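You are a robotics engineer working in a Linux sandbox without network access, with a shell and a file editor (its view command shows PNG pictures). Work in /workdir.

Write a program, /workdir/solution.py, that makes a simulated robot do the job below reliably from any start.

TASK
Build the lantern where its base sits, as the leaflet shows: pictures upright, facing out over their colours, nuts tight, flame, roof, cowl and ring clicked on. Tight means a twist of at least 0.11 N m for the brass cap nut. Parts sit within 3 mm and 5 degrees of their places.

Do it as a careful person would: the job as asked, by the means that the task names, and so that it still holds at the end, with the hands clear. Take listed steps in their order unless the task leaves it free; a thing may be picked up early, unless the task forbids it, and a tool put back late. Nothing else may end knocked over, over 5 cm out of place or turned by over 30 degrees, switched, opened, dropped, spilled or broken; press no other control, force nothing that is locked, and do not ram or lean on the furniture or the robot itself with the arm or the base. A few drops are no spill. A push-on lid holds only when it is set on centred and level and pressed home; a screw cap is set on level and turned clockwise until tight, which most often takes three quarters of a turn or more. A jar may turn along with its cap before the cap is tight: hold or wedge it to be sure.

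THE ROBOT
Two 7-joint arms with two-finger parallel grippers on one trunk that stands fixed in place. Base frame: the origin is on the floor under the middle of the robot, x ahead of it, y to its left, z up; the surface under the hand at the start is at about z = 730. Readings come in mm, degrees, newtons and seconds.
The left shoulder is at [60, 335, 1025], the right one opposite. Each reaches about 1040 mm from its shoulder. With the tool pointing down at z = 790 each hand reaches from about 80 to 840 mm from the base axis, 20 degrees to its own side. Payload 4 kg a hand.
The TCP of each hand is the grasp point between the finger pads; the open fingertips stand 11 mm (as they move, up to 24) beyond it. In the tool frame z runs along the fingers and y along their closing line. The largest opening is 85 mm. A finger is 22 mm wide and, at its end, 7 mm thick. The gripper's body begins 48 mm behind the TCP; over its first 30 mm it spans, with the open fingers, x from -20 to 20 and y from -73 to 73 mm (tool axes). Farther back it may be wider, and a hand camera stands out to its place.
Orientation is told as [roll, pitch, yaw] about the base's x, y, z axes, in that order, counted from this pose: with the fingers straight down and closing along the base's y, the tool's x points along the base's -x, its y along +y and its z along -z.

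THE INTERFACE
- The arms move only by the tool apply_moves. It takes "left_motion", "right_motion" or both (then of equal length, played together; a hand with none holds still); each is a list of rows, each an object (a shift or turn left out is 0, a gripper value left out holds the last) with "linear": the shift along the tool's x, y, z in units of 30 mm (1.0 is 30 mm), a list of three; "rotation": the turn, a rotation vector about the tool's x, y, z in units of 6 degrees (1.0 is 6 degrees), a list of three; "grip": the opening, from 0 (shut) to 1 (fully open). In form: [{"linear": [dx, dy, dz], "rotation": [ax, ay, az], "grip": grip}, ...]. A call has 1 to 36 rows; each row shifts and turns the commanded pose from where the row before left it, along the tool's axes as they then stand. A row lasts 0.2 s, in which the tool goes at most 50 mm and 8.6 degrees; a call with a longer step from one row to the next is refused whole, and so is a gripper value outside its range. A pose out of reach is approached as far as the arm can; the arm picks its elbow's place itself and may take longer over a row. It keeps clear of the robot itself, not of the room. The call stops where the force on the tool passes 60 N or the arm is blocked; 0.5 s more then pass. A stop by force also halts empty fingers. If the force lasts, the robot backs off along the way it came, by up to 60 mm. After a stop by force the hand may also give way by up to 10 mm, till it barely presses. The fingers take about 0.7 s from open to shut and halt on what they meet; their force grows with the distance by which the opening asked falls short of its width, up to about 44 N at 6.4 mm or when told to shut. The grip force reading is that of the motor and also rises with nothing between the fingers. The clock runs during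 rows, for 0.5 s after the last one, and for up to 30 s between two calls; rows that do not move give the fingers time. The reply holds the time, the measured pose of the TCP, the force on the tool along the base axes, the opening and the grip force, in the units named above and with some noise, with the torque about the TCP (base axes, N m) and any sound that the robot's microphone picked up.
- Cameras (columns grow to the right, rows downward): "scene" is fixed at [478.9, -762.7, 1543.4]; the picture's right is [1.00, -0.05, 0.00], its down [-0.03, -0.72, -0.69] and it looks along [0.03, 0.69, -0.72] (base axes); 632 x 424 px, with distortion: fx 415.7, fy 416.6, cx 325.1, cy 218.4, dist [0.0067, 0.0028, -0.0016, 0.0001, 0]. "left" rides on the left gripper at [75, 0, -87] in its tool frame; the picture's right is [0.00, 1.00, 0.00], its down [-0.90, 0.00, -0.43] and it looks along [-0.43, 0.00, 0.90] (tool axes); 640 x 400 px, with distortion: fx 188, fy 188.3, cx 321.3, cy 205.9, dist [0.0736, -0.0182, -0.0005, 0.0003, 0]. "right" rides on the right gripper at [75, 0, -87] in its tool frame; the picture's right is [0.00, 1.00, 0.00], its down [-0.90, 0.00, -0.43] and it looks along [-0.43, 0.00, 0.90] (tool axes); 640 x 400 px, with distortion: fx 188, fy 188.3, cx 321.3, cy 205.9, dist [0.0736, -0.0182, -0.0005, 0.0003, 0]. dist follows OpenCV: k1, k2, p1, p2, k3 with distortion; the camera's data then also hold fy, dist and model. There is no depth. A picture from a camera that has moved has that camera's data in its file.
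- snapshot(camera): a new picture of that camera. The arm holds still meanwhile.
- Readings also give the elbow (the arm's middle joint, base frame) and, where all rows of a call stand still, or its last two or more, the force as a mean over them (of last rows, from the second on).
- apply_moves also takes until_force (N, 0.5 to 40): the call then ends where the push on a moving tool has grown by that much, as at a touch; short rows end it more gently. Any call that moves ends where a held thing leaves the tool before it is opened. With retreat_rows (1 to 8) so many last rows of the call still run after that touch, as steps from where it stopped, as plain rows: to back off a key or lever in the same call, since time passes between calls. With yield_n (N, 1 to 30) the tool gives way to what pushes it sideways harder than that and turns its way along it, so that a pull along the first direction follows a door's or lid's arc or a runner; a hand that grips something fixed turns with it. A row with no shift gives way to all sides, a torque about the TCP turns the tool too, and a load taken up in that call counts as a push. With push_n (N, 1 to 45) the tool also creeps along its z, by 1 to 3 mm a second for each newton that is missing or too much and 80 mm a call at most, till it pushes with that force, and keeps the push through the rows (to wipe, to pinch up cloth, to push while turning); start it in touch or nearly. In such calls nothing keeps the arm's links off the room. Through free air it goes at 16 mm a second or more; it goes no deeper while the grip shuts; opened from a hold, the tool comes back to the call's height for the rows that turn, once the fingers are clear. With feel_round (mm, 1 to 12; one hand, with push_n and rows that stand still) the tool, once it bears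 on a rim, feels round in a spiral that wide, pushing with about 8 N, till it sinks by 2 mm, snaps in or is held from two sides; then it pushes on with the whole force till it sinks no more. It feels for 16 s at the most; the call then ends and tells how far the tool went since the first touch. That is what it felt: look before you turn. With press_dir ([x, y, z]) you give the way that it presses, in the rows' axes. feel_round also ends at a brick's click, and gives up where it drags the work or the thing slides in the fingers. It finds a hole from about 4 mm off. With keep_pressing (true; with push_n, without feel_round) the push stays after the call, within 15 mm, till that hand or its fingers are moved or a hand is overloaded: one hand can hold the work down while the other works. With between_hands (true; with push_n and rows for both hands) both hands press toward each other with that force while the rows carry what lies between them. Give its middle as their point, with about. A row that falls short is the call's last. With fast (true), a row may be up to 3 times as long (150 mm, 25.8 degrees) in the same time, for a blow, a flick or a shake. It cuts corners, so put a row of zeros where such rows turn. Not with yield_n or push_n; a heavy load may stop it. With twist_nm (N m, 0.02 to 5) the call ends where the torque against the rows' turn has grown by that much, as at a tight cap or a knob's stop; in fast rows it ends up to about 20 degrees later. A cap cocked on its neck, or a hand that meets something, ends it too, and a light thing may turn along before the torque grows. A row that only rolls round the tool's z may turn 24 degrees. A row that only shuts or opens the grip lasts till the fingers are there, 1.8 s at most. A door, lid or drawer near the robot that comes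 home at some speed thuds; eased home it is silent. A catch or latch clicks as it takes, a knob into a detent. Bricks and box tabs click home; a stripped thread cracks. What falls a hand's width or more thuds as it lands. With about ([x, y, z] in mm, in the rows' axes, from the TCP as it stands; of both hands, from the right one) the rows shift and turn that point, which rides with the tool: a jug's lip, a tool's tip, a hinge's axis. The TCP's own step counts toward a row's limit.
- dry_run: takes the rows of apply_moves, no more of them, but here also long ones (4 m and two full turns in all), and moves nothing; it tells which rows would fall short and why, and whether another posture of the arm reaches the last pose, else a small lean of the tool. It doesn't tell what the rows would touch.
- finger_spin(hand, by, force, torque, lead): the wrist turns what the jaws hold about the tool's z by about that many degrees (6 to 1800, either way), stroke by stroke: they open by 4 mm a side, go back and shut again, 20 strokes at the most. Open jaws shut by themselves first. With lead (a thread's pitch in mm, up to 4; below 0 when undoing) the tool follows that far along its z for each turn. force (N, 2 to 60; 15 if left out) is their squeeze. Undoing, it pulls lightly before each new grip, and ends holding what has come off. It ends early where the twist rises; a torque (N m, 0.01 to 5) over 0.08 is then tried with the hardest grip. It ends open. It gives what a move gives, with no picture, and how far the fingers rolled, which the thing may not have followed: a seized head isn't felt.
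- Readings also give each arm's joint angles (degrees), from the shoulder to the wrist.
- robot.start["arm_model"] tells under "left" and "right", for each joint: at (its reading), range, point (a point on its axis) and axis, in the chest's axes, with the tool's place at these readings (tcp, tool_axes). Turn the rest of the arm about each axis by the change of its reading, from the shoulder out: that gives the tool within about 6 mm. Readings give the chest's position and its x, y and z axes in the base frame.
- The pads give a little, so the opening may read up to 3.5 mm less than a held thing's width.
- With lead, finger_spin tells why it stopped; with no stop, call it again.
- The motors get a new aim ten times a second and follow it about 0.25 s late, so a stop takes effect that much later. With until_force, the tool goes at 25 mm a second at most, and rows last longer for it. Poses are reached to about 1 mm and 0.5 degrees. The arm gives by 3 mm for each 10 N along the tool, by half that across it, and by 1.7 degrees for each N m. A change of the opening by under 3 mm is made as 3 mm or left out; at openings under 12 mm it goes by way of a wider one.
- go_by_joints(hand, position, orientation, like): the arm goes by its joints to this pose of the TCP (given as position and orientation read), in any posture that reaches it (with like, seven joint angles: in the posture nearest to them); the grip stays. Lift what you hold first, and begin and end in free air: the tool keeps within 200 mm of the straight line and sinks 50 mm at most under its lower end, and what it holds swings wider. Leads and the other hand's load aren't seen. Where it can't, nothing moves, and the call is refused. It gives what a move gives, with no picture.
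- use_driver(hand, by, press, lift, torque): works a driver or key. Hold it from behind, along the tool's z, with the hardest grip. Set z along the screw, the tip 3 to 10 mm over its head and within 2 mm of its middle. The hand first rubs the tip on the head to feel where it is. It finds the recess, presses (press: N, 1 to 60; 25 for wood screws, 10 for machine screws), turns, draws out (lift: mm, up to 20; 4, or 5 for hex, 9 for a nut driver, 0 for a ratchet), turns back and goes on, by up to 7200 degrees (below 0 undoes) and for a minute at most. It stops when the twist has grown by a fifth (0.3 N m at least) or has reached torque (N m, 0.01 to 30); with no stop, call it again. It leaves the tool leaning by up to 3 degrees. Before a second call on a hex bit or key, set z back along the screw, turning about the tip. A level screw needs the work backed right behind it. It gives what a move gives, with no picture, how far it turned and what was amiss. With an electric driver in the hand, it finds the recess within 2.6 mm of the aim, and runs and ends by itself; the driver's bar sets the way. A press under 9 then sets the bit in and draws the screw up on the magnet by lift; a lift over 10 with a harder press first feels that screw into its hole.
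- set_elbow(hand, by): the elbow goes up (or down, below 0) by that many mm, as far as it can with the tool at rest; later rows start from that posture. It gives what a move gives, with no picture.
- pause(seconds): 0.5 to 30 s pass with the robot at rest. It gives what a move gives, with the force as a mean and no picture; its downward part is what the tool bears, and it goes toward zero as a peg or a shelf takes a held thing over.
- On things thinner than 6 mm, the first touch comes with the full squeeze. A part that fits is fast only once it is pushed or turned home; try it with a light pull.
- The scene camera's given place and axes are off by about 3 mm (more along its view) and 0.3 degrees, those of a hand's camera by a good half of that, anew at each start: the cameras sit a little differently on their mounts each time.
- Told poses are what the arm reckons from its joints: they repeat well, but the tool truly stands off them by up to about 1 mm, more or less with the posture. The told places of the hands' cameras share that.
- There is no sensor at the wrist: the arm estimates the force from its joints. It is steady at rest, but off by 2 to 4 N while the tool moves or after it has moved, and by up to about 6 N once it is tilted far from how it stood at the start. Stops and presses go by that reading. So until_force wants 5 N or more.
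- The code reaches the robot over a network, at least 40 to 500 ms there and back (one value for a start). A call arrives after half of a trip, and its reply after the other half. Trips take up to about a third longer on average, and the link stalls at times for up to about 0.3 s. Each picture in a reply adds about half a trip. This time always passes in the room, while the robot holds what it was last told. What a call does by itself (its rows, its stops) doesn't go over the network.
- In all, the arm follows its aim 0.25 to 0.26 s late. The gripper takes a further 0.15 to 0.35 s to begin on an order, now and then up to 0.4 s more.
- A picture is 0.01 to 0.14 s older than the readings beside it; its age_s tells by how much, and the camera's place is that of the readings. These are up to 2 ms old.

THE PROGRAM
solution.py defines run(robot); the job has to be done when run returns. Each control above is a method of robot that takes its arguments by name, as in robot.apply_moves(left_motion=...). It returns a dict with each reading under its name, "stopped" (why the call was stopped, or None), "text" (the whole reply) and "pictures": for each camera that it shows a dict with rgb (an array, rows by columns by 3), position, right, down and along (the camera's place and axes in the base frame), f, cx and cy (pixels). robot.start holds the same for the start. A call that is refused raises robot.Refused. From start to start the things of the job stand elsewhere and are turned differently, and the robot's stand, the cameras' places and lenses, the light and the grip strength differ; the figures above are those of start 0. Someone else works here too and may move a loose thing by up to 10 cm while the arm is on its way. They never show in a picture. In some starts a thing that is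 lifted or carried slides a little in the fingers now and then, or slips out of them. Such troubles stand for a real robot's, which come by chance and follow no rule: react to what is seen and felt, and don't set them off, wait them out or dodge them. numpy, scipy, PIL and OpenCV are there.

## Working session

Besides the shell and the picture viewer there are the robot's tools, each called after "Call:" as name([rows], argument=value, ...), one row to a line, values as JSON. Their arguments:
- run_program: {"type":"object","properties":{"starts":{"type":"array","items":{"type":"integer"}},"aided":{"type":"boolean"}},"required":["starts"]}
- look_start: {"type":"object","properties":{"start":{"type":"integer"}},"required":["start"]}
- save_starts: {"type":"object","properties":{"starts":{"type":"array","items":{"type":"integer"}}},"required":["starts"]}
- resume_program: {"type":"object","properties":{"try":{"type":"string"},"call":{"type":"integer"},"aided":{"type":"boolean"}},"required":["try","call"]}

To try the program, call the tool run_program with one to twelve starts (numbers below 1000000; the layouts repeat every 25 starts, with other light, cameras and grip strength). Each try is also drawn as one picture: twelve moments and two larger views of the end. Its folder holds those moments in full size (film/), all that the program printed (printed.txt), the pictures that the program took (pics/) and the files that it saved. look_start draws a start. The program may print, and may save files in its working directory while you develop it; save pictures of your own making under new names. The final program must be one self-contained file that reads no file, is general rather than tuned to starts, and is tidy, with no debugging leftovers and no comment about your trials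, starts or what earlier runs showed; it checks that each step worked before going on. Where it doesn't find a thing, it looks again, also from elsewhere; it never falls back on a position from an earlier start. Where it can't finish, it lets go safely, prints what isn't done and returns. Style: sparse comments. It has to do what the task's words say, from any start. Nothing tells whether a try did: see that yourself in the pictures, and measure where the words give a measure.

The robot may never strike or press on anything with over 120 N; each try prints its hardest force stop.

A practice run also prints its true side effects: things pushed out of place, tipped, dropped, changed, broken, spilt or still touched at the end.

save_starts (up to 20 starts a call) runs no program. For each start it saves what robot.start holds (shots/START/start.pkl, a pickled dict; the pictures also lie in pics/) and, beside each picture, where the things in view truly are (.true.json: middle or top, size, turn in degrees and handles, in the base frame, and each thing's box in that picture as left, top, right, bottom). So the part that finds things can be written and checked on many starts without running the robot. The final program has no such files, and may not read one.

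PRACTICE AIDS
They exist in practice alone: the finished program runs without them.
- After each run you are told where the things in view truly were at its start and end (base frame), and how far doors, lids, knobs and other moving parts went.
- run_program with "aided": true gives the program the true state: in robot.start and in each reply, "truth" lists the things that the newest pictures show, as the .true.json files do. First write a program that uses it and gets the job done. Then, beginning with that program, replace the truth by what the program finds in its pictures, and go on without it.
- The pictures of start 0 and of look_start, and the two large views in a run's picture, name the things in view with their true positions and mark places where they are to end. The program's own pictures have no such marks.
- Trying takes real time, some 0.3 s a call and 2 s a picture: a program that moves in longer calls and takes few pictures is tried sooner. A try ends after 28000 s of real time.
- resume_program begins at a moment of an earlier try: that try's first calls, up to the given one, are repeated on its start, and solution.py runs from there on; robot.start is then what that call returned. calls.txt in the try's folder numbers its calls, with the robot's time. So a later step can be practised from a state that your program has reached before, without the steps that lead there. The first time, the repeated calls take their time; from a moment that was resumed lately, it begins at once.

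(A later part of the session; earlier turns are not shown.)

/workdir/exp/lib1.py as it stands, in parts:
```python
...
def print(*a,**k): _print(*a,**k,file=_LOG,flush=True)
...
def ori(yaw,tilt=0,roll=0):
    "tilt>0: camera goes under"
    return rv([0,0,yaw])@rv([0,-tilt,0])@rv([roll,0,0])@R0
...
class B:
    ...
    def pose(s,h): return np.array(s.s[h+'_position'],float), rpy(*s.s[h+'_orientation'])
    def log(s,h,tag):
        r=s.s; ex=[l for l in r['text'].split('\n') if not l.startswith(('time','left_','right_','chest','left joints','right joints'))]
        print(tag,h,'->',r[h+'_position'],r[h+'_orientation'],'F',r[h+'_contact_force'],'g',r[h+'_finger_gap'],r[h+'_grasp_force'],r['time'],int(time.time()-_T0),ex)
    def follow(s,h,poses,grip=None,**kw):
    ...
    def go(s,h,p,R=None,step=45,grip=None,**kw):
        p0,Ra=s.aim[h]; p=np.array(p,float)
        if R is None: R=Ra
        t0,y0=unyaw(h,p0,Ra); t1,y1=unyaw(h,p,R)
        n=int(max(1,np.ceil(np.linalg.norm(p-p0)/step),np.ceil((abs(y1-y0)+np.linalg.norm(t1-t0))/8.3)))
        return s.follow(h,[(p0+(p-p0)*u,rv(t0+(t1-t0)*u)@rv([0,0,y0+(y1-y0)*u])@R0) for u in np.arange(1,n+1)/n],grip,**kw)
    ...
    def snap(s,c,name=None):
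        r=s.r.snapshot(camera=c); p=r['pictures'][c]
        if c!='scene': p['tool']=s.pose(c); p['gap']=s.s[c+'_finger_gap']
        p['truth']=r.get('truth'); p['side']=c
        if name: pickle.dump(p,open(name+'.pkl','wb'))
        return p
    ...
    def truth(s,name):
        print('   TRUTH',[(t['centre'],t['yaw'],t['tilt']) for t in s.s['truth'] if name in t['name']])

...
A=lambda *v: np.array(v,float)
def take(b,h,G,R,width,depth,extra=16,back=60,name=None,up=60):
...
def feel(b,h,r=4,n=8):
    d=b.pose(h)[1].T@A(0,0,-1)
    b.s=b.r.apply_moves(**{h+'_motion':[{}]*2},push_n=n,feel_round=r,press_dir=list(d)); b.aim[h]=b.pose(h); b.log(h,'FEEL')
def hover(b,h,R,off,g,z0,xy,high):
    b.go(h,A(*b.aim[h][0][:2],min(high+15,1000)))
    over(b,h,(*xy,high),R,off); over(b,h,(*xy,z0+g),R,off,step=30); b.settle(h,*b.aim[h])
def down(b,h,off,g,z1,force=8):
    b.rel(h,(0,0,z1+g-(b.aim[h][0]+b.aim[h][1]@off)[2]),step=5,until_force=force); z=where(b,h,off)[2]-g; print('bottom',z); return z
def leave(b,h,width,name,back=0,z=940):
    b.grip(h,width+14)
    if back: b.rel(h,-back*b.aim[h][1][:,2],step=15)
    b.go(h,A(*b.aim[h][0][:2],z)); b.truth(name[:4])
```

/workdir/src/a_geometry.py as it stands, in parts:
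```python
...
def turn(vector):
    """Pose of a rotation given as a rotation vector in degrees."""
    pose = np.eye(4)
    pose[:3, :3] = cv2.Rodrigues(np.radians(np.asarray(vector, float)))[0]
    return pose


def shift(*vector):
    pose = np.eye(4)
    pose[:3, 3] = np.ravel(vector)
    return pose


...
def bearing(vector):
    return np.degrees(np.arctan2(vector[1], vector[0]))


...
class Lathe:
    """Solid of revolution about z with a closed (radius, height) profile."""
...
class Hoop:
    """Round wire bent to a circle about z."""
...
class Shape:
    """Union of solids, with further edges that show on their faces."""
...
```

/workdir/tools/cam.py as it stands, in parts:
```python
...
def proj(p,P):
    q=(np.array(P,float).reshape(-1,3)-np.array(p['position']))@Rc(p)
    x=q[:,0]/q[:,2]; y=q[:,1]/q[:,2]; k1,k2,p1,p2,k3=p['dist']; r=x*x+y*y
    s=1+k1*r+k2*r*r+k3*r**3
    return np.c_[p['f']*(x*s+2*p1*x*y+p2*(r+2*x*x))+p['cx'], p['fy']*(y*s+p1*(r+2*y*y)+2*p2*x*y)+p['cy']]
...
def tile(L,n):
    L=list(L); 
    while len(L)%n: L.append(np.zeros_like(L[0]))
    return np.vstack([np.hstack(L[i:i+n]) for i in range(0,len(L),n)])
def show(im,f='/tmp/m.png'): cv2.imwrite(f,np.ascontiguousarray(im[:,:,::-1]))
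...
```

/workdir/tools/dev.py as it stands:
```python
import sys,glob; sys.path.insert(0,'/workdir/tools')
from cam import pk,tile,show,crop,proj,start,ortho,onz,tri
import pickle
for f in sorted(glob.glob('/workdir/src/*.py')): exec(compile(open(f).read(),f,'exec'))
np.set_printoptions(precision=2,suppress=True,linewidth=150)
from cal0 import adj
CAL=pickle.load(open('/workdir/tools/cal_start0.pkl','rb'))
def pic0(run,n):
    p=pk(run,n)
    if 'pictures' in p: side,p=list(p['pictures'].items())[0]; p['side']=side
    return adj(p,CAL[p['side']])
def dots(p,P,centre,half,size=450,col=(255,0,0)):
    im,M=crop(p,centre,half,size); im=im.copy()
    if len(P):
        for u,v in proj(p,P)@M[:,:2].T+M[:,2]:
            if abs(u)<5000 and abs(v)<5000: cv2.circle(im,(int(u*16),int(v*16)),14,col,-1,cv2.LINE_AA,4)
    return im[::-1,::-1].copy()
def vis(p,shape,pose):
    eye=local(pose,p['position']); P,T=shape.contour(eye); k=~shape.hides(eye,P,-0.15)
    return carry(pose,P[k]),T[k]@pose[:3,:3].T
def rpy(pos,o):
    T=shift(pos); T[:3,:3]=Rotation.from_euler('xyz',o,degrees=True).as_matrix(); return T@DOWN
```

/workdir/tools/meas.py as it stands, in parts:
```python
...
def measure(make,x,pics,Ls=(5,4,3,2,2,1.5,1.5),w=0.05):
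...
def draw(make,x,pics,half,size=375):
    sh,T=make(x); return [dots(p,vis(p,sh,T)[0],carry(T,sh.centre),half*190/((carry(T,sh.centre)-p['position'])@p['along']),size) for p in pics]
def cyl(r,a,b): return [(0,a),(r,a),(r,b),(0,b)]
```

View /tmp/m.png

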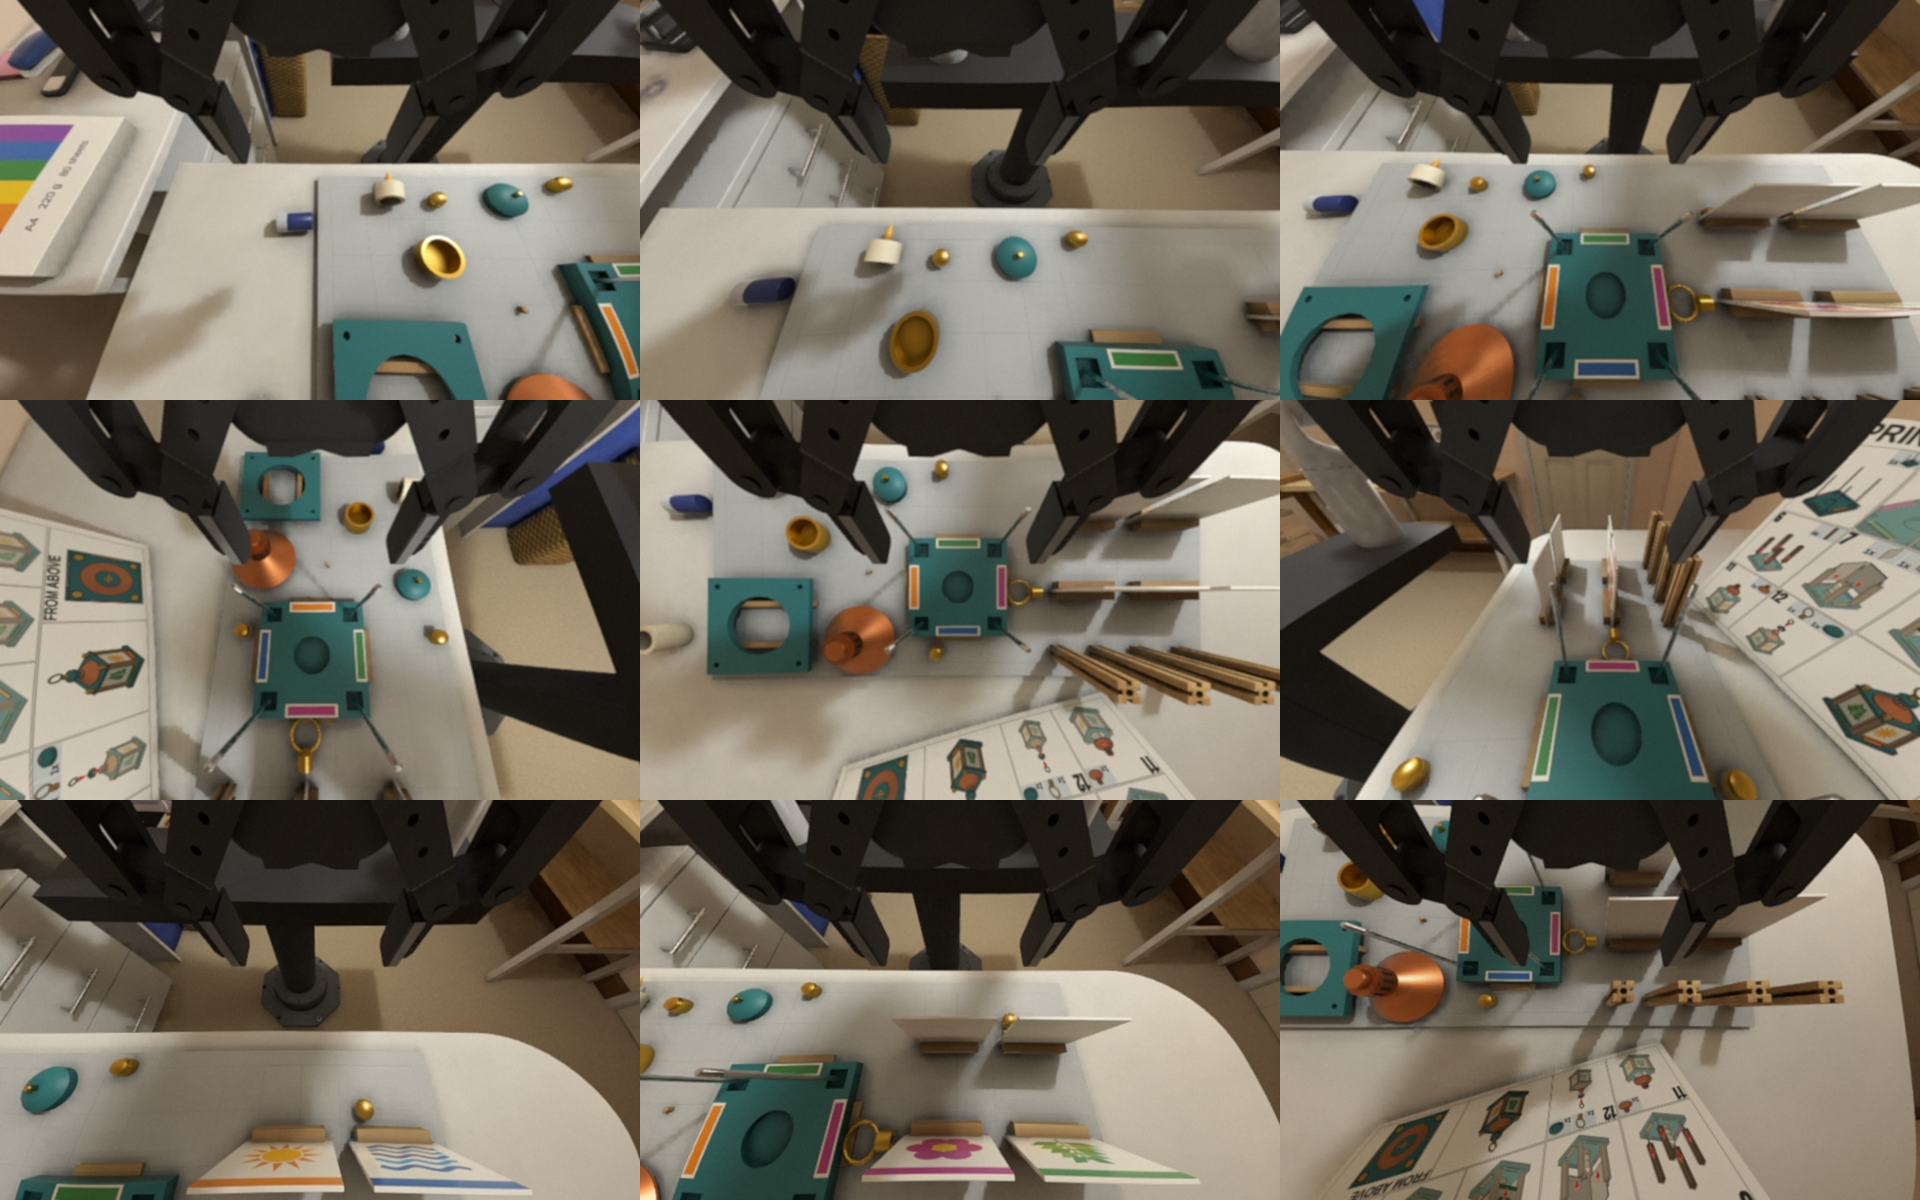

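View /workdir/start0/pics/000_scene.png

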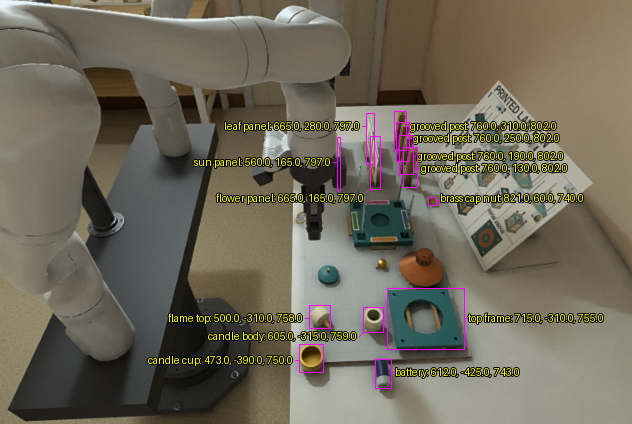

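```bash
cd /workdir && wc -l runs/009_start0/calls.txt && cut -c1-110 runs/009_start0/calls.txt | sed -n '150,215p' | awk 'NR%1==0' | cut -c1-70; grep -n "TRUTH\|bottom" runs/009_start0/log.txt | cut -c1-220
```

```text
281 runs/009_start0/calls.txt
150 321.3 s apply_moves
151 322.5 s apply_moves
152 323.7 s apply_moves
153 324.9 s apply_moves
154 326.5 s apply_moves
155 328.1 s apply_moves
156 329.6 s apply_moves
157 331.4 s apply_moves
158 332.4 s apply_moves
159 333.7 s apply_moves
160 334.9 s apply_moves
161 336.1 s apply_moves
162 338.4 s apply_moves
163 348.0 s apply_moves
164 351.7 s apply_moves
165 353.1 s apply_moves
166 354.5 s apply_moves
167 355.5 s apply_moves
168 357.7 s apply_moves
169 358.7 s apply_moves
170 361.9 s apply_moves
171 363.4 s apply_moves
172 364.7 s apply_moves
173 365.9 s apply_moves
174 367.6 s apply_moves
175 370.0 s apply_moves
176 371.2 s apply_moves
177 374.6 s apply_moves
178 375.7 s apply_moves
179 377.1 s apply_moves
180 378.3 s apply_moves
181 380.3 s apply_moves
182 382.3 s apply_moves
183 388.4 s apply_moves
184 389.8 s apply_moves
185 391.2 s apply_moves
186 392.3 s apply_moves
187 396.1 s apply_moves
188 397.9 s apply_moves
189 401.2 s apply_moves
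190 402.4 s apply_moves
191 403.6 s apply_moves
192 404.8 s apply_moves
193 406.4 s apply_moves
194 408.2 s apply_moves
195 409.4 s apply_moves
196 412.0 s apply_moves
197 413.0 s apply_moves
198 414.3 s apply_moves
199 415.6 s apply_moves
200 416.8 s apply_moves
201 418.3 s apply_moves
202 431.1 s apply_moves
203 435.4 s apply_moves
204 436.8 s apply_moves
205 438.4 s apply_moves
206 439.4 s apply_moves
207 443.8 s apply_moves
208 444.9 s apply_moves
209 448.1 s apply_moves
210 449.3 s apply_moves
211 451.0 s apply_moves
212 453.8 s apply_moves
213 454.9 s apply_moves
214 459.2 s apply_moves
215 460.3 s apply_moves
17:bottom 738.8893611782273
21:   TRUTH [([570.0, -281.0, 764.0], -171.0, 0)]
36:bottom 758.8012798813828
39:   TRUTH [([660.0, -26.0, 784.0], -170.0, 0)]
56:bottom 736.3420506784316
60:   TRUTH [([282.0, -258.0, 19.0], -25.0, 90)]
77:bottom 805.400048130949
78:   TRUTH [([282.0, -258.0, 19.0], -25.0, 90)]
79:   TRUTH [([660.0, -26.0, 784.0], -170.0, 0)]
82:   TRUTH [([282.0, -258.0, 19.0], -25.0, 90)]
85:   TRUTH [([282.0, -258.0, 19.0], -25.0, 90)]
86:   TRUTH [([661.0, -25.0, 775.0], -179.0, 1)]
90:   TRUTH [([282.0, -258.0, 19.0], -25.0, 90)]
128:bottom 884.1587265063943
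131:   TRUTH [([760.0, 250.0, 802.0], -90.0, 0), ([760.0, 190.0, 802.0], -90.0, 0), ([715.0, -79.0, 864.0], -90.0, 0)]
134:bottom 753.5433072281363
135:   TRUTH [([760.0, 250.0, 802.0], -90.0, 0), ([760.0, 190.0, 802.0], -90.0, 0), ([715.0, -80.0, 814.0], -90.0, 0)]
139:bottom 753.373779195848
143:   TRUTH [([760.0, 250.0, 802.0], -90.0, 0), ([760.0, 190.0, 802.0], -90.0, 0), ([714.0, -82.0, 814.0], -91.0, 0)]
160:bottom 883.4180175688986
163:   TRUTH [([760.0, 250.0, 802.0], -90.0, 0), ([717.0, 29.0, 866.0], -90.0, 0), ([714.0, -82.0, 814.0], -91.0, 0)]
166:bottom 750.8721337458128
170:   TRUTH [([760.0, 250.0, 802.0], -90.0, 0), ([716.0, 29.0, 814.0], -90.0, 0), ([715.0, -82.0, 814.0], -91.0, 0)]
187:bottom 869.6864857667824
191:bottom 752.4002538874389
195:   TRUTH [([605.0, -80.0, 814.0], -90.0, 0), ([716.0, 29.0, 814.0], -90.0, 0), ([715.0, -82.0, 814.0], -91.0, 0)]
212:bottom 895.6716578684526
215:   TRUTH [([605.0, -80.0, 814.0], -90.0, 0), ([716.0, 29.0, 814.0], -90.0, 0), ([714.0, -82.0, 814.0], -91.0, 0)]
218:bottom 751.1589680623484
222:   TRUTH [([605.0, -80.0, 814.0], -90.0, 0), ([716.0, 29.0, 814.0], -91.0, 0), ([714.0, -82.0, 814.0], -92.0, 0)]
237:bottom 876.0624227688055
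239:   TRUTH [([661.0, 33.0, 931.0], -176.0, 4)]
242:bottom 870.2790085187244
246:   TRUTH [([667.0, 34.0, 905.0], -180.0, 45)]
263:bottom 864.3643915519187
266:bottom 759.2386036186527
270:   TRUTH [([715.0, -25.0, 817.0], 90.0, 0)]
287:bottom 880.7731916298284
289:   TRUTH [([666.0, -77.0, 934.0], 4.0, 2)]
292:bottom 880.4117399119993
296:   TRUTH [([641.0, -106.0, 785.0], 93.0, 90)]
311:bottom 876.7383906909863
313:   TRUTH [([610.0, -29.0, 934.0], -88.0, 2)]
316:bottom 875.5512546938417
320:   TRUTH [([610.0, -20.0, 911.0], -85.0, 37)]
```

```bash
cd /workdir && ls runs/004_start0 runs/005_start0 runs/006_start0 | tr '\n' ' '
```

```text
runs/004_start0: base1.pkl base2.pkl bat.pkl body.pkl calls.txt cowl.pkl cup.pkl film film.png flame.pkl frame.pkl leafA-130.pkl leafA-30.pkl leafA170.pkl leafA70.pkl leafB-130.pkl leafB-30.pkl leafB170.pkl leafB70.pkl pics printed.txt ring.pkl roof.pkl solution.py  runs/005_start0: calls.txt film film.png half.pkl hand1.pkl hand2.pkl hand3.pkl hand4.pkl hand5.pkl nut.pkl open.pkl panel1.pkl panel2.pkl pics post1.pkl post2.pkl post3.pkl post4.pkl post5.pkl printed.txt shut.pkl solution.py  runs/006_start0: batT.pkl bodyS.pkl bodyT.pkl cal_l0.pkl cal_l1.pkl cal_l2.pkl cal_l3.pkl cal_l4.pkl cal_r0.pkl cal_r1.pkl cal_r2.pkl cal_r3.pkl cal_r4.pkl calls.txt cowlS.pkl cowlT.pkl cupS.pkl cupT.pkl film film.png flameT.pkl frameA.pkl nutL.pkl nutS.pkl nutT.pkl pics postT.pkl printed.txt racks.pkl ringT.pkl rodsA.pkl rodsB.pkl roofA.pkl roofS.pkl roofT.pkl solution.py 
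```

```bash
cd /workdir && sed -n '216,224p' runs/009_start0/log.txt | cut -c1-200; sed -n '216,224p' runs/009_start0/calls.txt; cat exp/e3.py; cat > /tmp/v.py <<'E'
from dev import *
L=[]
for run,n in [(6,'ringT'),(4,'ring'),(6,'cowlT'),(6,'cowlS'),(6,'roofS'),(6,'nutL')]:
    p=pic0(run,n); L.append(p['rgb'][::-1,::-1])
show(tile(L,3))
E
PYTHONPATH=tools python3 /tmp/v.py
```

```text
  reset go [598.1  31.7 871.2] left -> [598.2, 31.1, 877.3] [0.8, 30.6, -179.7] F [0.6, -2.3, 0.0] g 20.0 44.6 435.4 493 ["stopped in row 15 (left hand): the force on the tool changed by as much as wa
   G at [606.5  30.9 863.2]
bottom 751.1589680623484
grip 34 left -> [598.2, 32.4, 877.1] [0.7, 30.6, -179.7] F [0.6, 0.5, -0.4] g 34.0 0.0 436.8 496 []
go [577.8  31.6 911.7] left -> [578.5, 32.9, 911.5] [0.8, 30.6, -179.7] F [0.4, 1.9, -1.7] g 34.0 0.1 438.4 498 []
go [577.8  31.6 940. ] left -> [578.0, 32.6, 939.5] [0.8, 30.6, -179.7] F [0.4, -0.4, -0.4] g 34.0 0.0 439.4 499 []
   TRUTH [([605.0, -80.0, 814.0], -90.0, 0), ([716.0, 29.0, 814.0], -91.0, 0), ([714.0, -82.0, 814.0], -92.0, 0)]
go [665.  125.8 940. ] left -> [666.0, 127.6, 939.7] [0.2, 31.9, -89.9] F [-1.0, 0.4, -0.2] g 18.8 0.0 443.8 501 []
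go [665.  125.8 905.8] left -> [664.7, 126.6, 907.0] [0.3, 32.0, -89.9] F [-0.8, -0.3, -0.9] g 19.2 0.2 444.9 502 []
216 461.6 s apply_moves
217 462.9 s apply_moves
218 464.1 s apply_moves
219 465.9 s apply_moves
220 483.5 s apply_moves
221 485.1 s apply_moves
222 486.5 s apply_moves
223 487.9 s apply_moves
224 489.1 s apply_moves
def run(robot):
    b=B(robot)
    b.joints('left',[400,450,1000],ori(180)); b.joints('right',[450,-300,1000],ori(180))
    h='right'
    for i,(p,yaw,t) in enumerate([((575,-30,930),180,0),((630,-30,930),180,-25),((650,-105,930),270,0),((640,30,930),90,15),((660,-10,950),60,20)]):
        b.go(h,p,ori(yaw,t)); b.still(h); b.snap(h,f'cal_r{i}')
    b.go(h,(560,-200,930),ori(180))
    b.view(h,'roofA',(738,-170,780),190,-50,130,0)
    b.view(h,'frameA',(715,-310,759),180,-10,150,0)
    b.go(h,(600,-300,880),ori(180))
    b.view(h,'roofT',(738,-170,800),180,0,140,0)
    for n,(x,y,z) in dict(body=(605,-315,770),bat=(612,-425,750),cup=(473,-390,755),flame=(500,-310,765),cowl=(514,-180,760),nut=(641,-156,750)).items():
        b.go(h,(x-75,y,830),ori(180)); b.view(h,n+'T',(x,y,z),180,0,125,0); b.rel(h,(0,0,30))
    b.go(h,(500,-400,900),ori(90,30))
    b.view(h,'bodyS',(605,-315,765),60,40,135,20)
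    b.view(h,'cupS',(473,-390,755),90,35,125,20)
    b.rel(h,(0,0,60))
    b.view(h,'cowlS',(514,-180,755),90,35,125,20)
    b.rel(h,(0,0,40))
    b.view(h,'nutS',(641,-156,755),50,35,125,20)
    b.view(h,'roofS',(738,-170,790),45,45,150,20)
    b.go(h,(560,-200,900),ori(70,40)); b.still(h); b.snap(h,'rodsA')
    b.go(h,(650,-130,900),ori(90,55)); b.still(h); b.snap(h,'rodsB')
    b.go(h,(400,-450,1000),ori(180))
    h='left'
    for i,(p,yaw,t) in enumerate([((575,-30,930),180,0),((630,-30,930),180,-25),((650,45,930),90,0),((640,-90,930),270,20),((660,-50,950),300,25)]):
        b.go(h,p,ori(yaw,t)); b.still(h); b.snap(h,f'cal_l{i}')
    b.go(h,(600,200,930),ori(180))
    b.view(h,'postT',(760,250,865),180,0,110,0)
    b.go(h,(612,220,900),ori(270)); b.still(h); b.snap(h,'racks')
    b.go(h,(450,100,900),ori(180))
    b.view(h,'ringT',(449,13,745),180,0,100,0)
    b.rel(h,(0,0,80))
    b.view(h,'nutL',(473,157,750),180,0,70,0)
    b.rel(h,(0,0,120))Traceback (most recent call last):
  File "/tmp/v.py", line 1, in <module>
    from dev import *
  File "/workdir/tools/dev.py", line 2, in <module>
    from cam import pk,tile,show,crop,proj,start,ortho,onz,tri
  File "/workdir/tools/cam.py", line 1, in <module>
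    import numpy as np, cv2, json, pickle
ModuleNotFoundError: No module named 'cv2'
```

View /tmp/m.png

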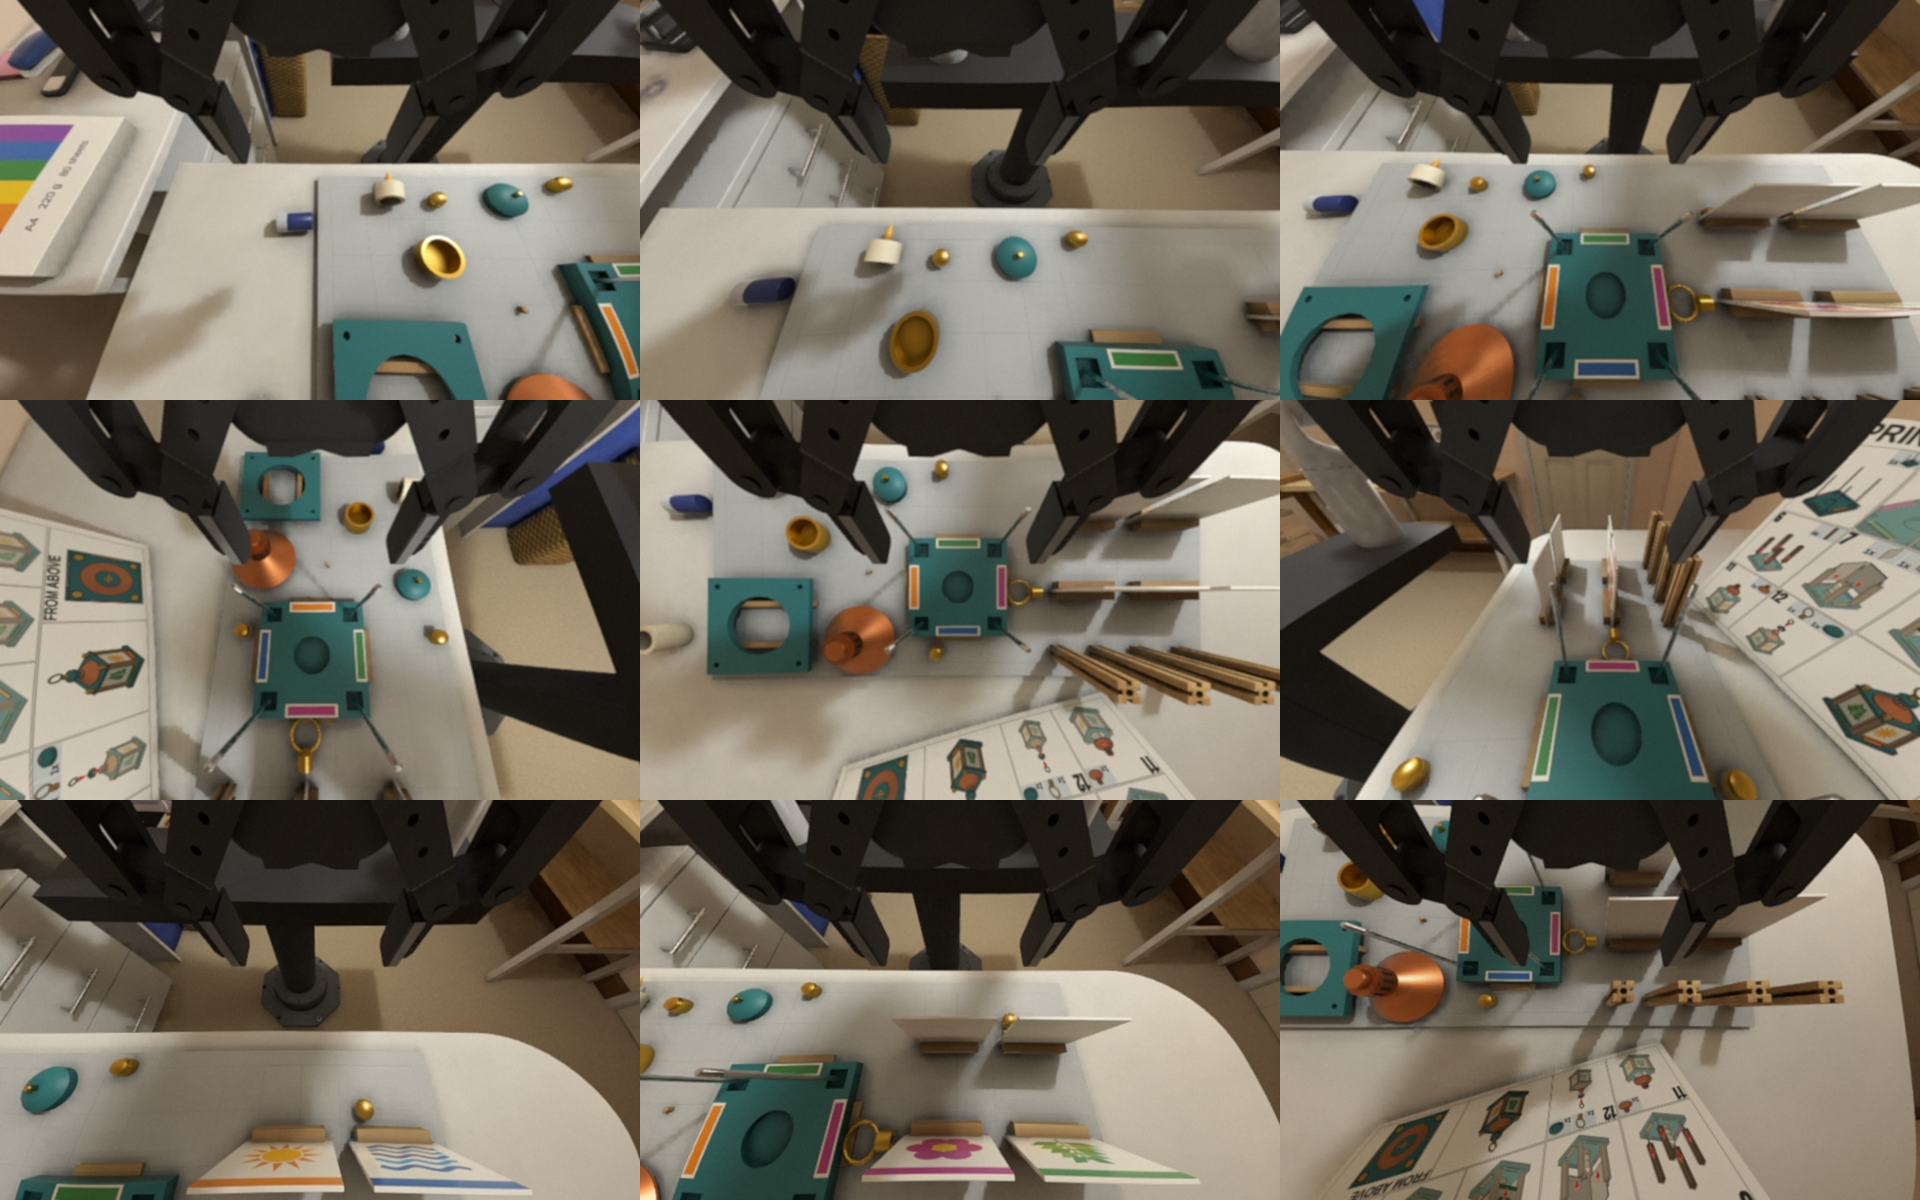

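```bash
cd /workdir && cat > /tmp/v.py <<'E'
import sys; sys.path.insert(0,'/workdir/tools')
from meas import *
nut=lambda x:(Shape(Lathe([(0,0),(x[3],0),(x[3],x[4]),(x[5],x[4]+3.5),(x[6],19.5),(0,19.5)])),shift(x[0],x[1],739))
pics=[pic0(6,n) for n in('nutT','nutS')]
x=measure(nut,[641,-156,739,10.4,13,8,3],pics); L=draw(nut,x,pics,18,300)
L+=[dots(p,[],(641,-156,749),18*190/((np.array([641,-156,749])-p['position'])@p['along']),300) for p in pics]
cowl=lambda x:(Shape(Lathe([(0,0),(25,0),(25,x[2]),(x[3],16),(x[4],20),(3.2,20),(3.2,28),(0,28)])),shift(x[0],x[1],739))
pics=[pic0(6,n) for n in('cowlT','cowlS')]
x=measure(cowl,[514,-180,10,18,8],pics); L+=draw(cowl,x,pics,35,300)
L+=[dots(p,[],(514,-180,752),35*190/((np.array([514,-180,752])-p['position'])@p['along']),300) for p in pics]
ring=lambda x:(Shape(Lathe(cyl(8.5,0,17)),Hoop(18.5,2.3,shift(0,0,35)@turn(90*X))),shift(x[:3])@turn(x[3]*Z)@turn(x[4]*X)@shift(0,0,-30))
pics=[pic0(6,'ringT'),pic0(4,'ring')]
L+=[dots(p,[],(449,13,745),45*190/((np.array([449,13,745])-p['position'])@p['along']),300) for p in pics]
p=pic0(6,'roofS'); L+=[dots(p,[],(740,-175,785),50*190/((np.array([740,-175,785])-p['position'])@p['along']),300)]
p=pic0(6,'roofT'); L+=[dots(p,[],(740,-175,785),60*190/((np.array([740,-175,785])-p['position'])@p['along']),300)]
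show(tile(L,4))
E
python3 /tmp/v.py
```

```text
[ 640.02 -157.12  739.     11.44   12.58    6.59    0.99] res 0.48
[ 515.   -179.8     7.29   18.01    6.96] res 0.83
```

View /tmp/m.png

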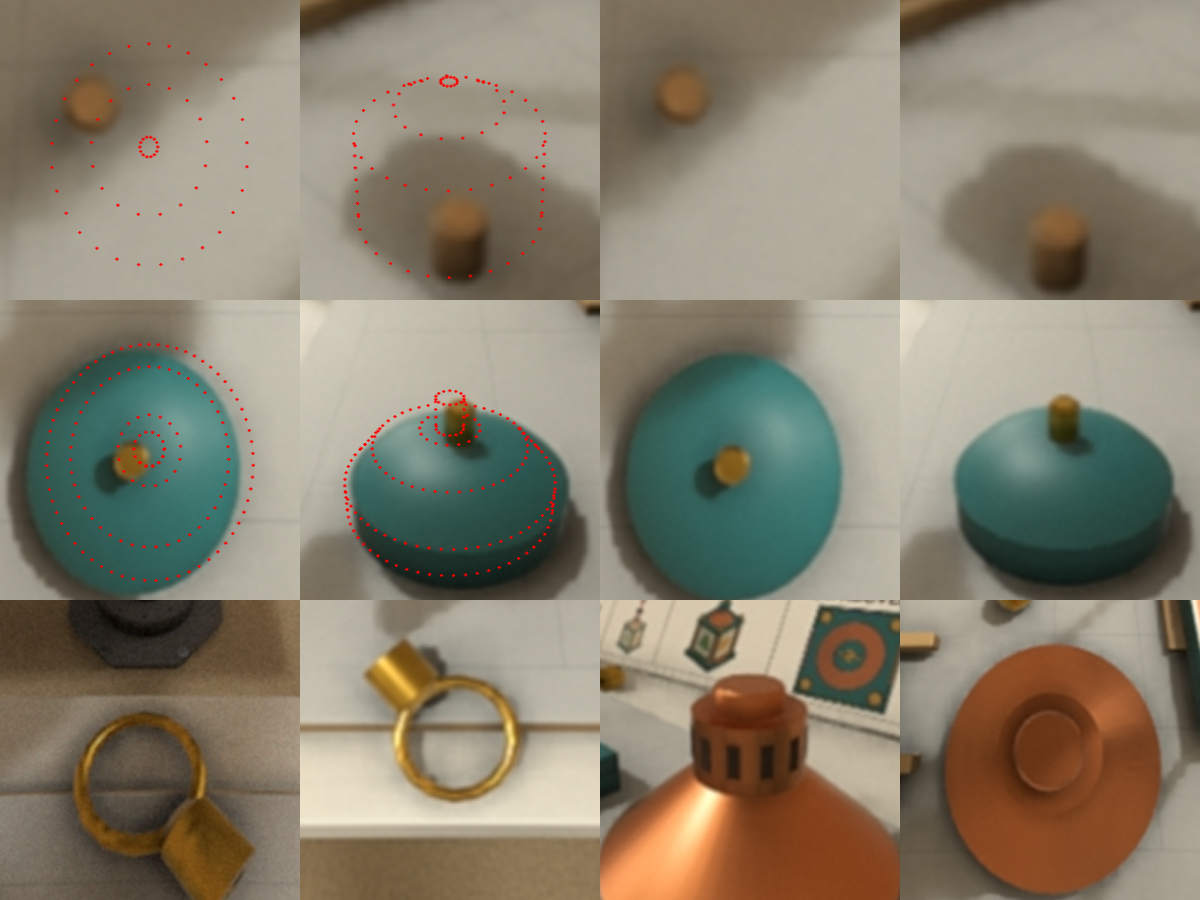

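```bash
cd /workdir && cat > /tmp/v.py <<'E'
import sys; sys.path.insert(0,'/workdir/tools')
from meas import *
cowl=lambda x:(Shape(Lathe([(0,0),(x[5],0),(x[5],x[2]),(x[3],16),(x[4],19.5),(3.2,20),(3.2,x[6]),(0,x[6])],smooth=(3,4))),shift(x[0],x[1],739))
pics=[pic0(6,n) for n in('cowlT','cowlS')]+[pic0(4,'cowl')]
x=measure(cowl,[517,-183,10,18,8,25,28],pics); L=draw(cowl,x,pics,35,300)
ring=lambda x:(Shape(Lathe(cyl(x[6],0,x[7])),Hoop(x[8],x[9],shift(0,0,x[10])@turn(90*X))),shift(x[:3])@turn(x[3]*Z)@turn(x[4]*X)@turn(x[5]*Z)@shift(0,0,-x[10]))
pics=[pic0(6,'ringT'),pic0(4,'ring')]
p=pics[0]
import itertools
def at(p,u,v):
    h=45*190/((np.array([449,13,745])-p['position'])@p['along']); c=proj(p,(449,13,745))[0]
    return (p,c-(np.array([u,v])-150)*h/150)
c=tri([at(pics[0],141,183),at(pics[1],157,137)]); s=tri([at(pics[0],207,252),at(pics[1],102,77)]); print(c,s)
x=measure(ring,[*c,bearing(c-s)+90,100,0,8.5,17,18.5,2.3,35],pics); L+=draw(ring,x,pics,40,300)
print(ring(x)[1])
show(tile(L,5))
E
python3 /tmp/v.py
```

```text
[ 517.02 -183.68   10.12   19.4     8.     24.98   27.77] res 0.26
[458.13  10.38 730.5 ] [471.99  27.77 748.05]
[456.45  10.27 734.68 -41.1  104.57   2.87   8.21  17.96  18.38   1.97  34.37] res 0.49
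[[  0.74  -0.2   -0.64 478.32]
 [ -0.67  -0.16  -0.73  35.34]
 [  0.05   0.97  -0.25 743.33]
 [  0.     0.     0.     1.  ]]
```

View /tmp/m.png

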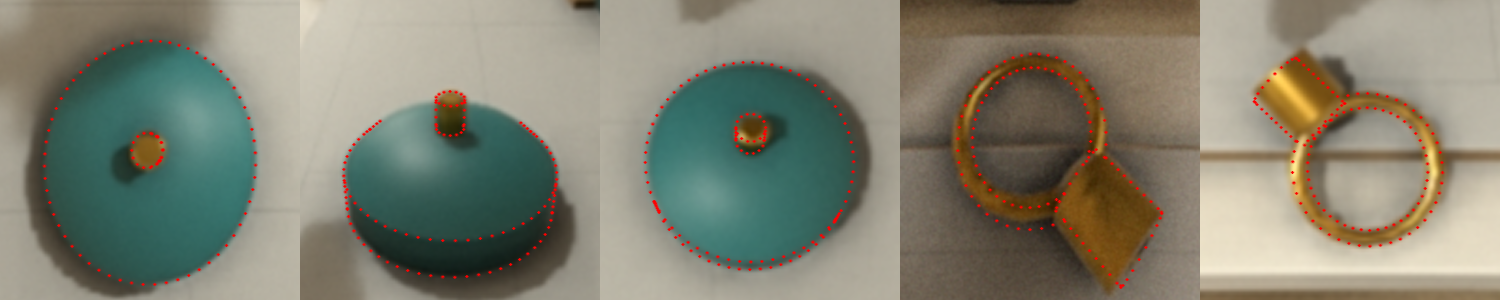

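```bash
cd /workdir && sed -i "s/'F',r\[h+'_contact_force'\],/'F',r[h+'_contact_force'],'M',r[h+'_moment'],/" exp/lib1.py && cat > exp/e8.py <<'E'
def run(robot):
    b=B(robot); C=A(660,-25)
    b.go('left',(430,260,990),ori(180))
    h='right'; R=ori(180)
    off=take(b,h,(715,-364.3,755),R,27.5,9,name='frame_h',up=80); hover(b,h,R,off,4,903,C+(0,-54.3),930); b.snap(h,'frame_over')
    z=down(b,h,off,4,870); b.truth('frame')
    if z>879: feel(b,h,3,8); down(b,h,off,4,870)
    leave(b,h,20,'frame',0,960); b.snap(h,'frame_in')
    b.go(h,(420,-400,980),ori(180))
    h='left'
    off=take(b,h,(473,157,739+7),R,21,5,name='nut_h'); hover(b,h,R,off,7,902,(605,30),930); b.snap(h,'nut_over')
    z=down(b,h,off,7,880,6); b.truth('nut')
    for i in range(4):
        b.s=b.r.finger_spin(hand=h,by=720,force=20,torque=0.16,lead=2); b.aim[h]=b.pose(h); b.log(h,'SPIN'); b.truth('nut')
    leave(b,h,21,'nut',0,960); b.snap(h,'nut_in')
E
cat exp/lib1.py exp/e8.py > solution.py
```

```text
(no output)
```

Call:
resume_program(try="runs/009_start0", call=206, aided=true)

```text
start 0: the program ran to its end; ended at 695 s after 48 calls; force stops 0; side effects: none; picture: runs/011_start0/film.png
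truly, at the start (base frame, mm): candle cup middle [473.0, -390.0, 750.0], turned 27.0 degrees; candle body middle [605.0, -315.0, 759.0], turned 180.0 degrees; battery middle [612.0, -425.0, 743.0], turned 1.0 degrees; grooved post middle [760.0, 310.0, 802.0], turned -90.0 degrees; grooved post middle [760.0, 250.0, 802.0], turned -90.0 degrees; grooved post middle [760.0, 190.0, 802.0], turned -90.0 degrees; grooved post middle [760.0, 130.0, 802.0], turned -90.0 degrees; leaf panel middle [665.0, 280.0, 797.0], turned -90.0 degrees; sun panel middle [560.0, 165.0, 797.0], turned -90.0 degrees; wave panel middle [560.0, 280.0, 797.0], turned -90.0 degrees; flower panel middle [665.0, 165.0, 797.0], turned -90.0 degrees; top frame middle [715.0, -310.0, 755.0], turned -90.0 degrees; flame top middle [500.0, -310.0, 758.0], turned 18.0 degrees; brass cap nut middle [821.0, 60.0, 740.0], turned -74.0 degrees; brass cap nut middle [515.0, 256.0, 749.0], turned -169.0 degrees; brass cap nut middle [473.0, 157.0, 749.0], turned 22.0 degrees
truly, at the end (base frame, mm): candle cup middle [660.0, -25.0, 762.0], turned 23.0 degrees; candle body middle [660.0, -26.0, 775.0], turned -174.0 degrees; grooved post middle [760.0, 310.0, 802.0], turned -90.0 degrees; grooved post middle [539.0, -120.0, 749.0], turned 29.0 degrees; grooved post middle [717.0, 29.0, 814.0], turned -91.0 degrees; grooved post middle [714.0, -82.0, 814.0], turned -91.0 degrees; leaf panel middle [665.0, 280.0, 797.0], turned -90.0 degrees; sun panel middle [562.0, 165.0, 797.0], turned -90.0 degrees; wave panel middle [560.0, 280.0, 797.0], turned -90.0 degrees; flower panel middle [665.0, 165.0, 797.0], turned -90.0 degrees; top frame middle [660.0, -24.0, 873.0], turned -91.0 degrees; flame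 top middle [659.0, -25.0, 820.0], turned -98.0 degrees; brass cap nut middle [821.0, 60.0, 740.0], turned -74.0 degrees; brass cap nut middle [515.0, 256.0, 749.0], turned -169.0 degrees; brass cap nut middle [606.0, 31.0, 895.0], turned -177.0 degrees; brass cap nut middle [648.0, -159.0, 749.0], turned -36.0 degrees
```

```bash
cd /workdir && cut -c1-420 runs/011_start0/log.txt | sed 's/the force on the tool changed by as much as was asked/TOUCH/' | grep -v "^go.*\[\]$" ; wc -l runs/011_start0/calls.txt; ls runs/011_start0
```

```text
grip 0 right -> [715.4, -364.2, 768.9] [-0.4, 0.1, -180.0] F [-1.7, -0.1, 0.0] M [-0.13, -0.35, 0.22] g 26.0 42.9 444.6 466 []
  reset go [660.4 -79.3 887.9] right -> [660.4, -79.2, 900.9] [-0.2, -0.3, 180.0] F [-0.7, 0.1, -2.3] M [-0.1, -0.22, 0.08] g 26.0 44.0 458.6 482 ["stopped in row 7 (right hand): TOUCH; the commanded pose now lies on the row's line, as far along as the tool got"]
   G at [659.9 -79.2 887. ]
bottom 883.0042527364943
   TRUTH [([660.0, -25.0, 887.0], -90.0, 3)]
FEEL right -> [659.1, -79.5, 887.0] [-0.3, 4.2, 179.3] F [-0.3, 0.9, -0.5] M [-0.07, -0.14, 0.16] g 26.0 43.9 466.9 503 ['the right tool went since the first touch: [-1.6, -0.2, -5.1]', 'stopped in row 2 (right hand): it sank and bears again, or is held from two sides; the commanded pose is now the measured one']
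   G at [659.6 -79.5 873.8]
bottom 869.8073291237006
grip 34 right -> [659.0, -79.5, 887.7] [-0.4, 4.1, 179.3] F [-0.5, 1.4, -0.7] M [-0.09, -0.16, 0.03] g 34.4 0.0 469.5 508 []
   TRUTH [([661.0, -25.0, 873.0], -91.0, 9)]
grip 0 left -> [473.4, 156.7, 764.9] [0.0, 0.3, 180.0] F [0.1, 0.5, 0.0] M [-0.24, 0.1, -0.06] g 20.0 44.0 486.9 521 []
  reset go [605.5  30.  905.9] left -> [604.4, 30.5, 920.2] [0.0, 0.3, -180.0] F [-0.5, -0.4, 0.0] M [-0.06, 0.01, 0.08] g 20.0 44.3 499.2 537 ["stopped in row 4 (left hand): TOUCH; the commanded pose now lies on the row's line, as far along as the tool got"]
   G at [604.   30.5 901.3]
bottom 894.3000000000001
   TRUTH [([821.0, 60.0, 740.0], -74.0, 88), ([515.0, 256.0, 749.0], -169.0, 0), ([604.0, 30.0, 905.0], 22.0, 0)]
SPIN left -> [606.4, 30.8, 918.4] [-0.7, -0.3, 0.0] F [0.5, -0.9, -0.8] M [-0.03, 0.05, 0.04] g 30.0 0.1 548.1 626 ['fingers rolled: 720.0', 'strokes: 5']
   TRUTH [([821.0, 60.0, 740.0], -74.0, 88), ([515.0, 256.0, 749.0], -169.0, 0), ([606.0, 30.0, 899.0], 26.0, 0)]
SPIN left -> [606.3, 31.8, 917.7] [-1.6, 0.0, -0.1] F [0.0, -0.9, -0.8] M [0.03, 0.09, -0.06] g 30.8 0.0 605.6 731 ['fingers rolled: 720.0', 'strokes: 5']
   TRUTH [([821.0, 60.0, 740.0], -74.0, 88), ([515.0, 256.0, 749.0], -169.0, 0), ([606.0, 31.0, 897.0], 23.0, 0)]
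SPIN left -> [605.6, 31.7, 916.6] [-1.1, 0.4, -0.4] F [1.0, 0.0, -1.3] M [-0.11, 0.11, -0.11] g 29.6 0.1 664.1 841 ['fingers rolled: 720.0', 'strokes: 5']
   TRUTH [([821.0, 60.0, 740.0], -74.0, 88), ([515.0, 256.0, 749.0], -169.0, 0), ([606.0, 31.0, 896.0], 22.0, 0)]
SPIN left -> [605.6, 31.2, 916.2] [-0.5, 1.0, 26.2] F [-0.4, -1.2, -1.9] M [0.01, 0.08, 0.02] g 29.6 0.0 691.8 893 ['fingers rolled: 175.0', 'strokes: 3', 'stopped: the twist at the wrist rose to the torque asked for']
   TRUTH [([821.0, 60.0, 740.0], -74.0, 88), ([515.0, 256.0, 749.0], -169.0, 0), ([606.0, 31.0, 895.0], -177.0, 0)]
grip 35 left -> [605.6, 31.2, 916.1] [-0.5, 1.0, 26.2] F [-0.4, -1.3, -1.9] M [0.02, 0.09, 0.02] g 34.8 0.1 693.3 894 []
   TRUTH [([821.0, 60.0, 740.0], -74.0, 88), ([515.0, 256.0, 749.0], -169.0, 0), ([606.0, 31.0, 895.0], -177.0, 0)]
254 runs/011_start0/calls.txt
calls.txt
film
film.png
frame_h.pkl
frame_in.pkl
frame_over.pkl
log.txt
nut_h.pkl
nut_in.pkl
nut_over.pkl
pics
printed.txt
solution.py
```

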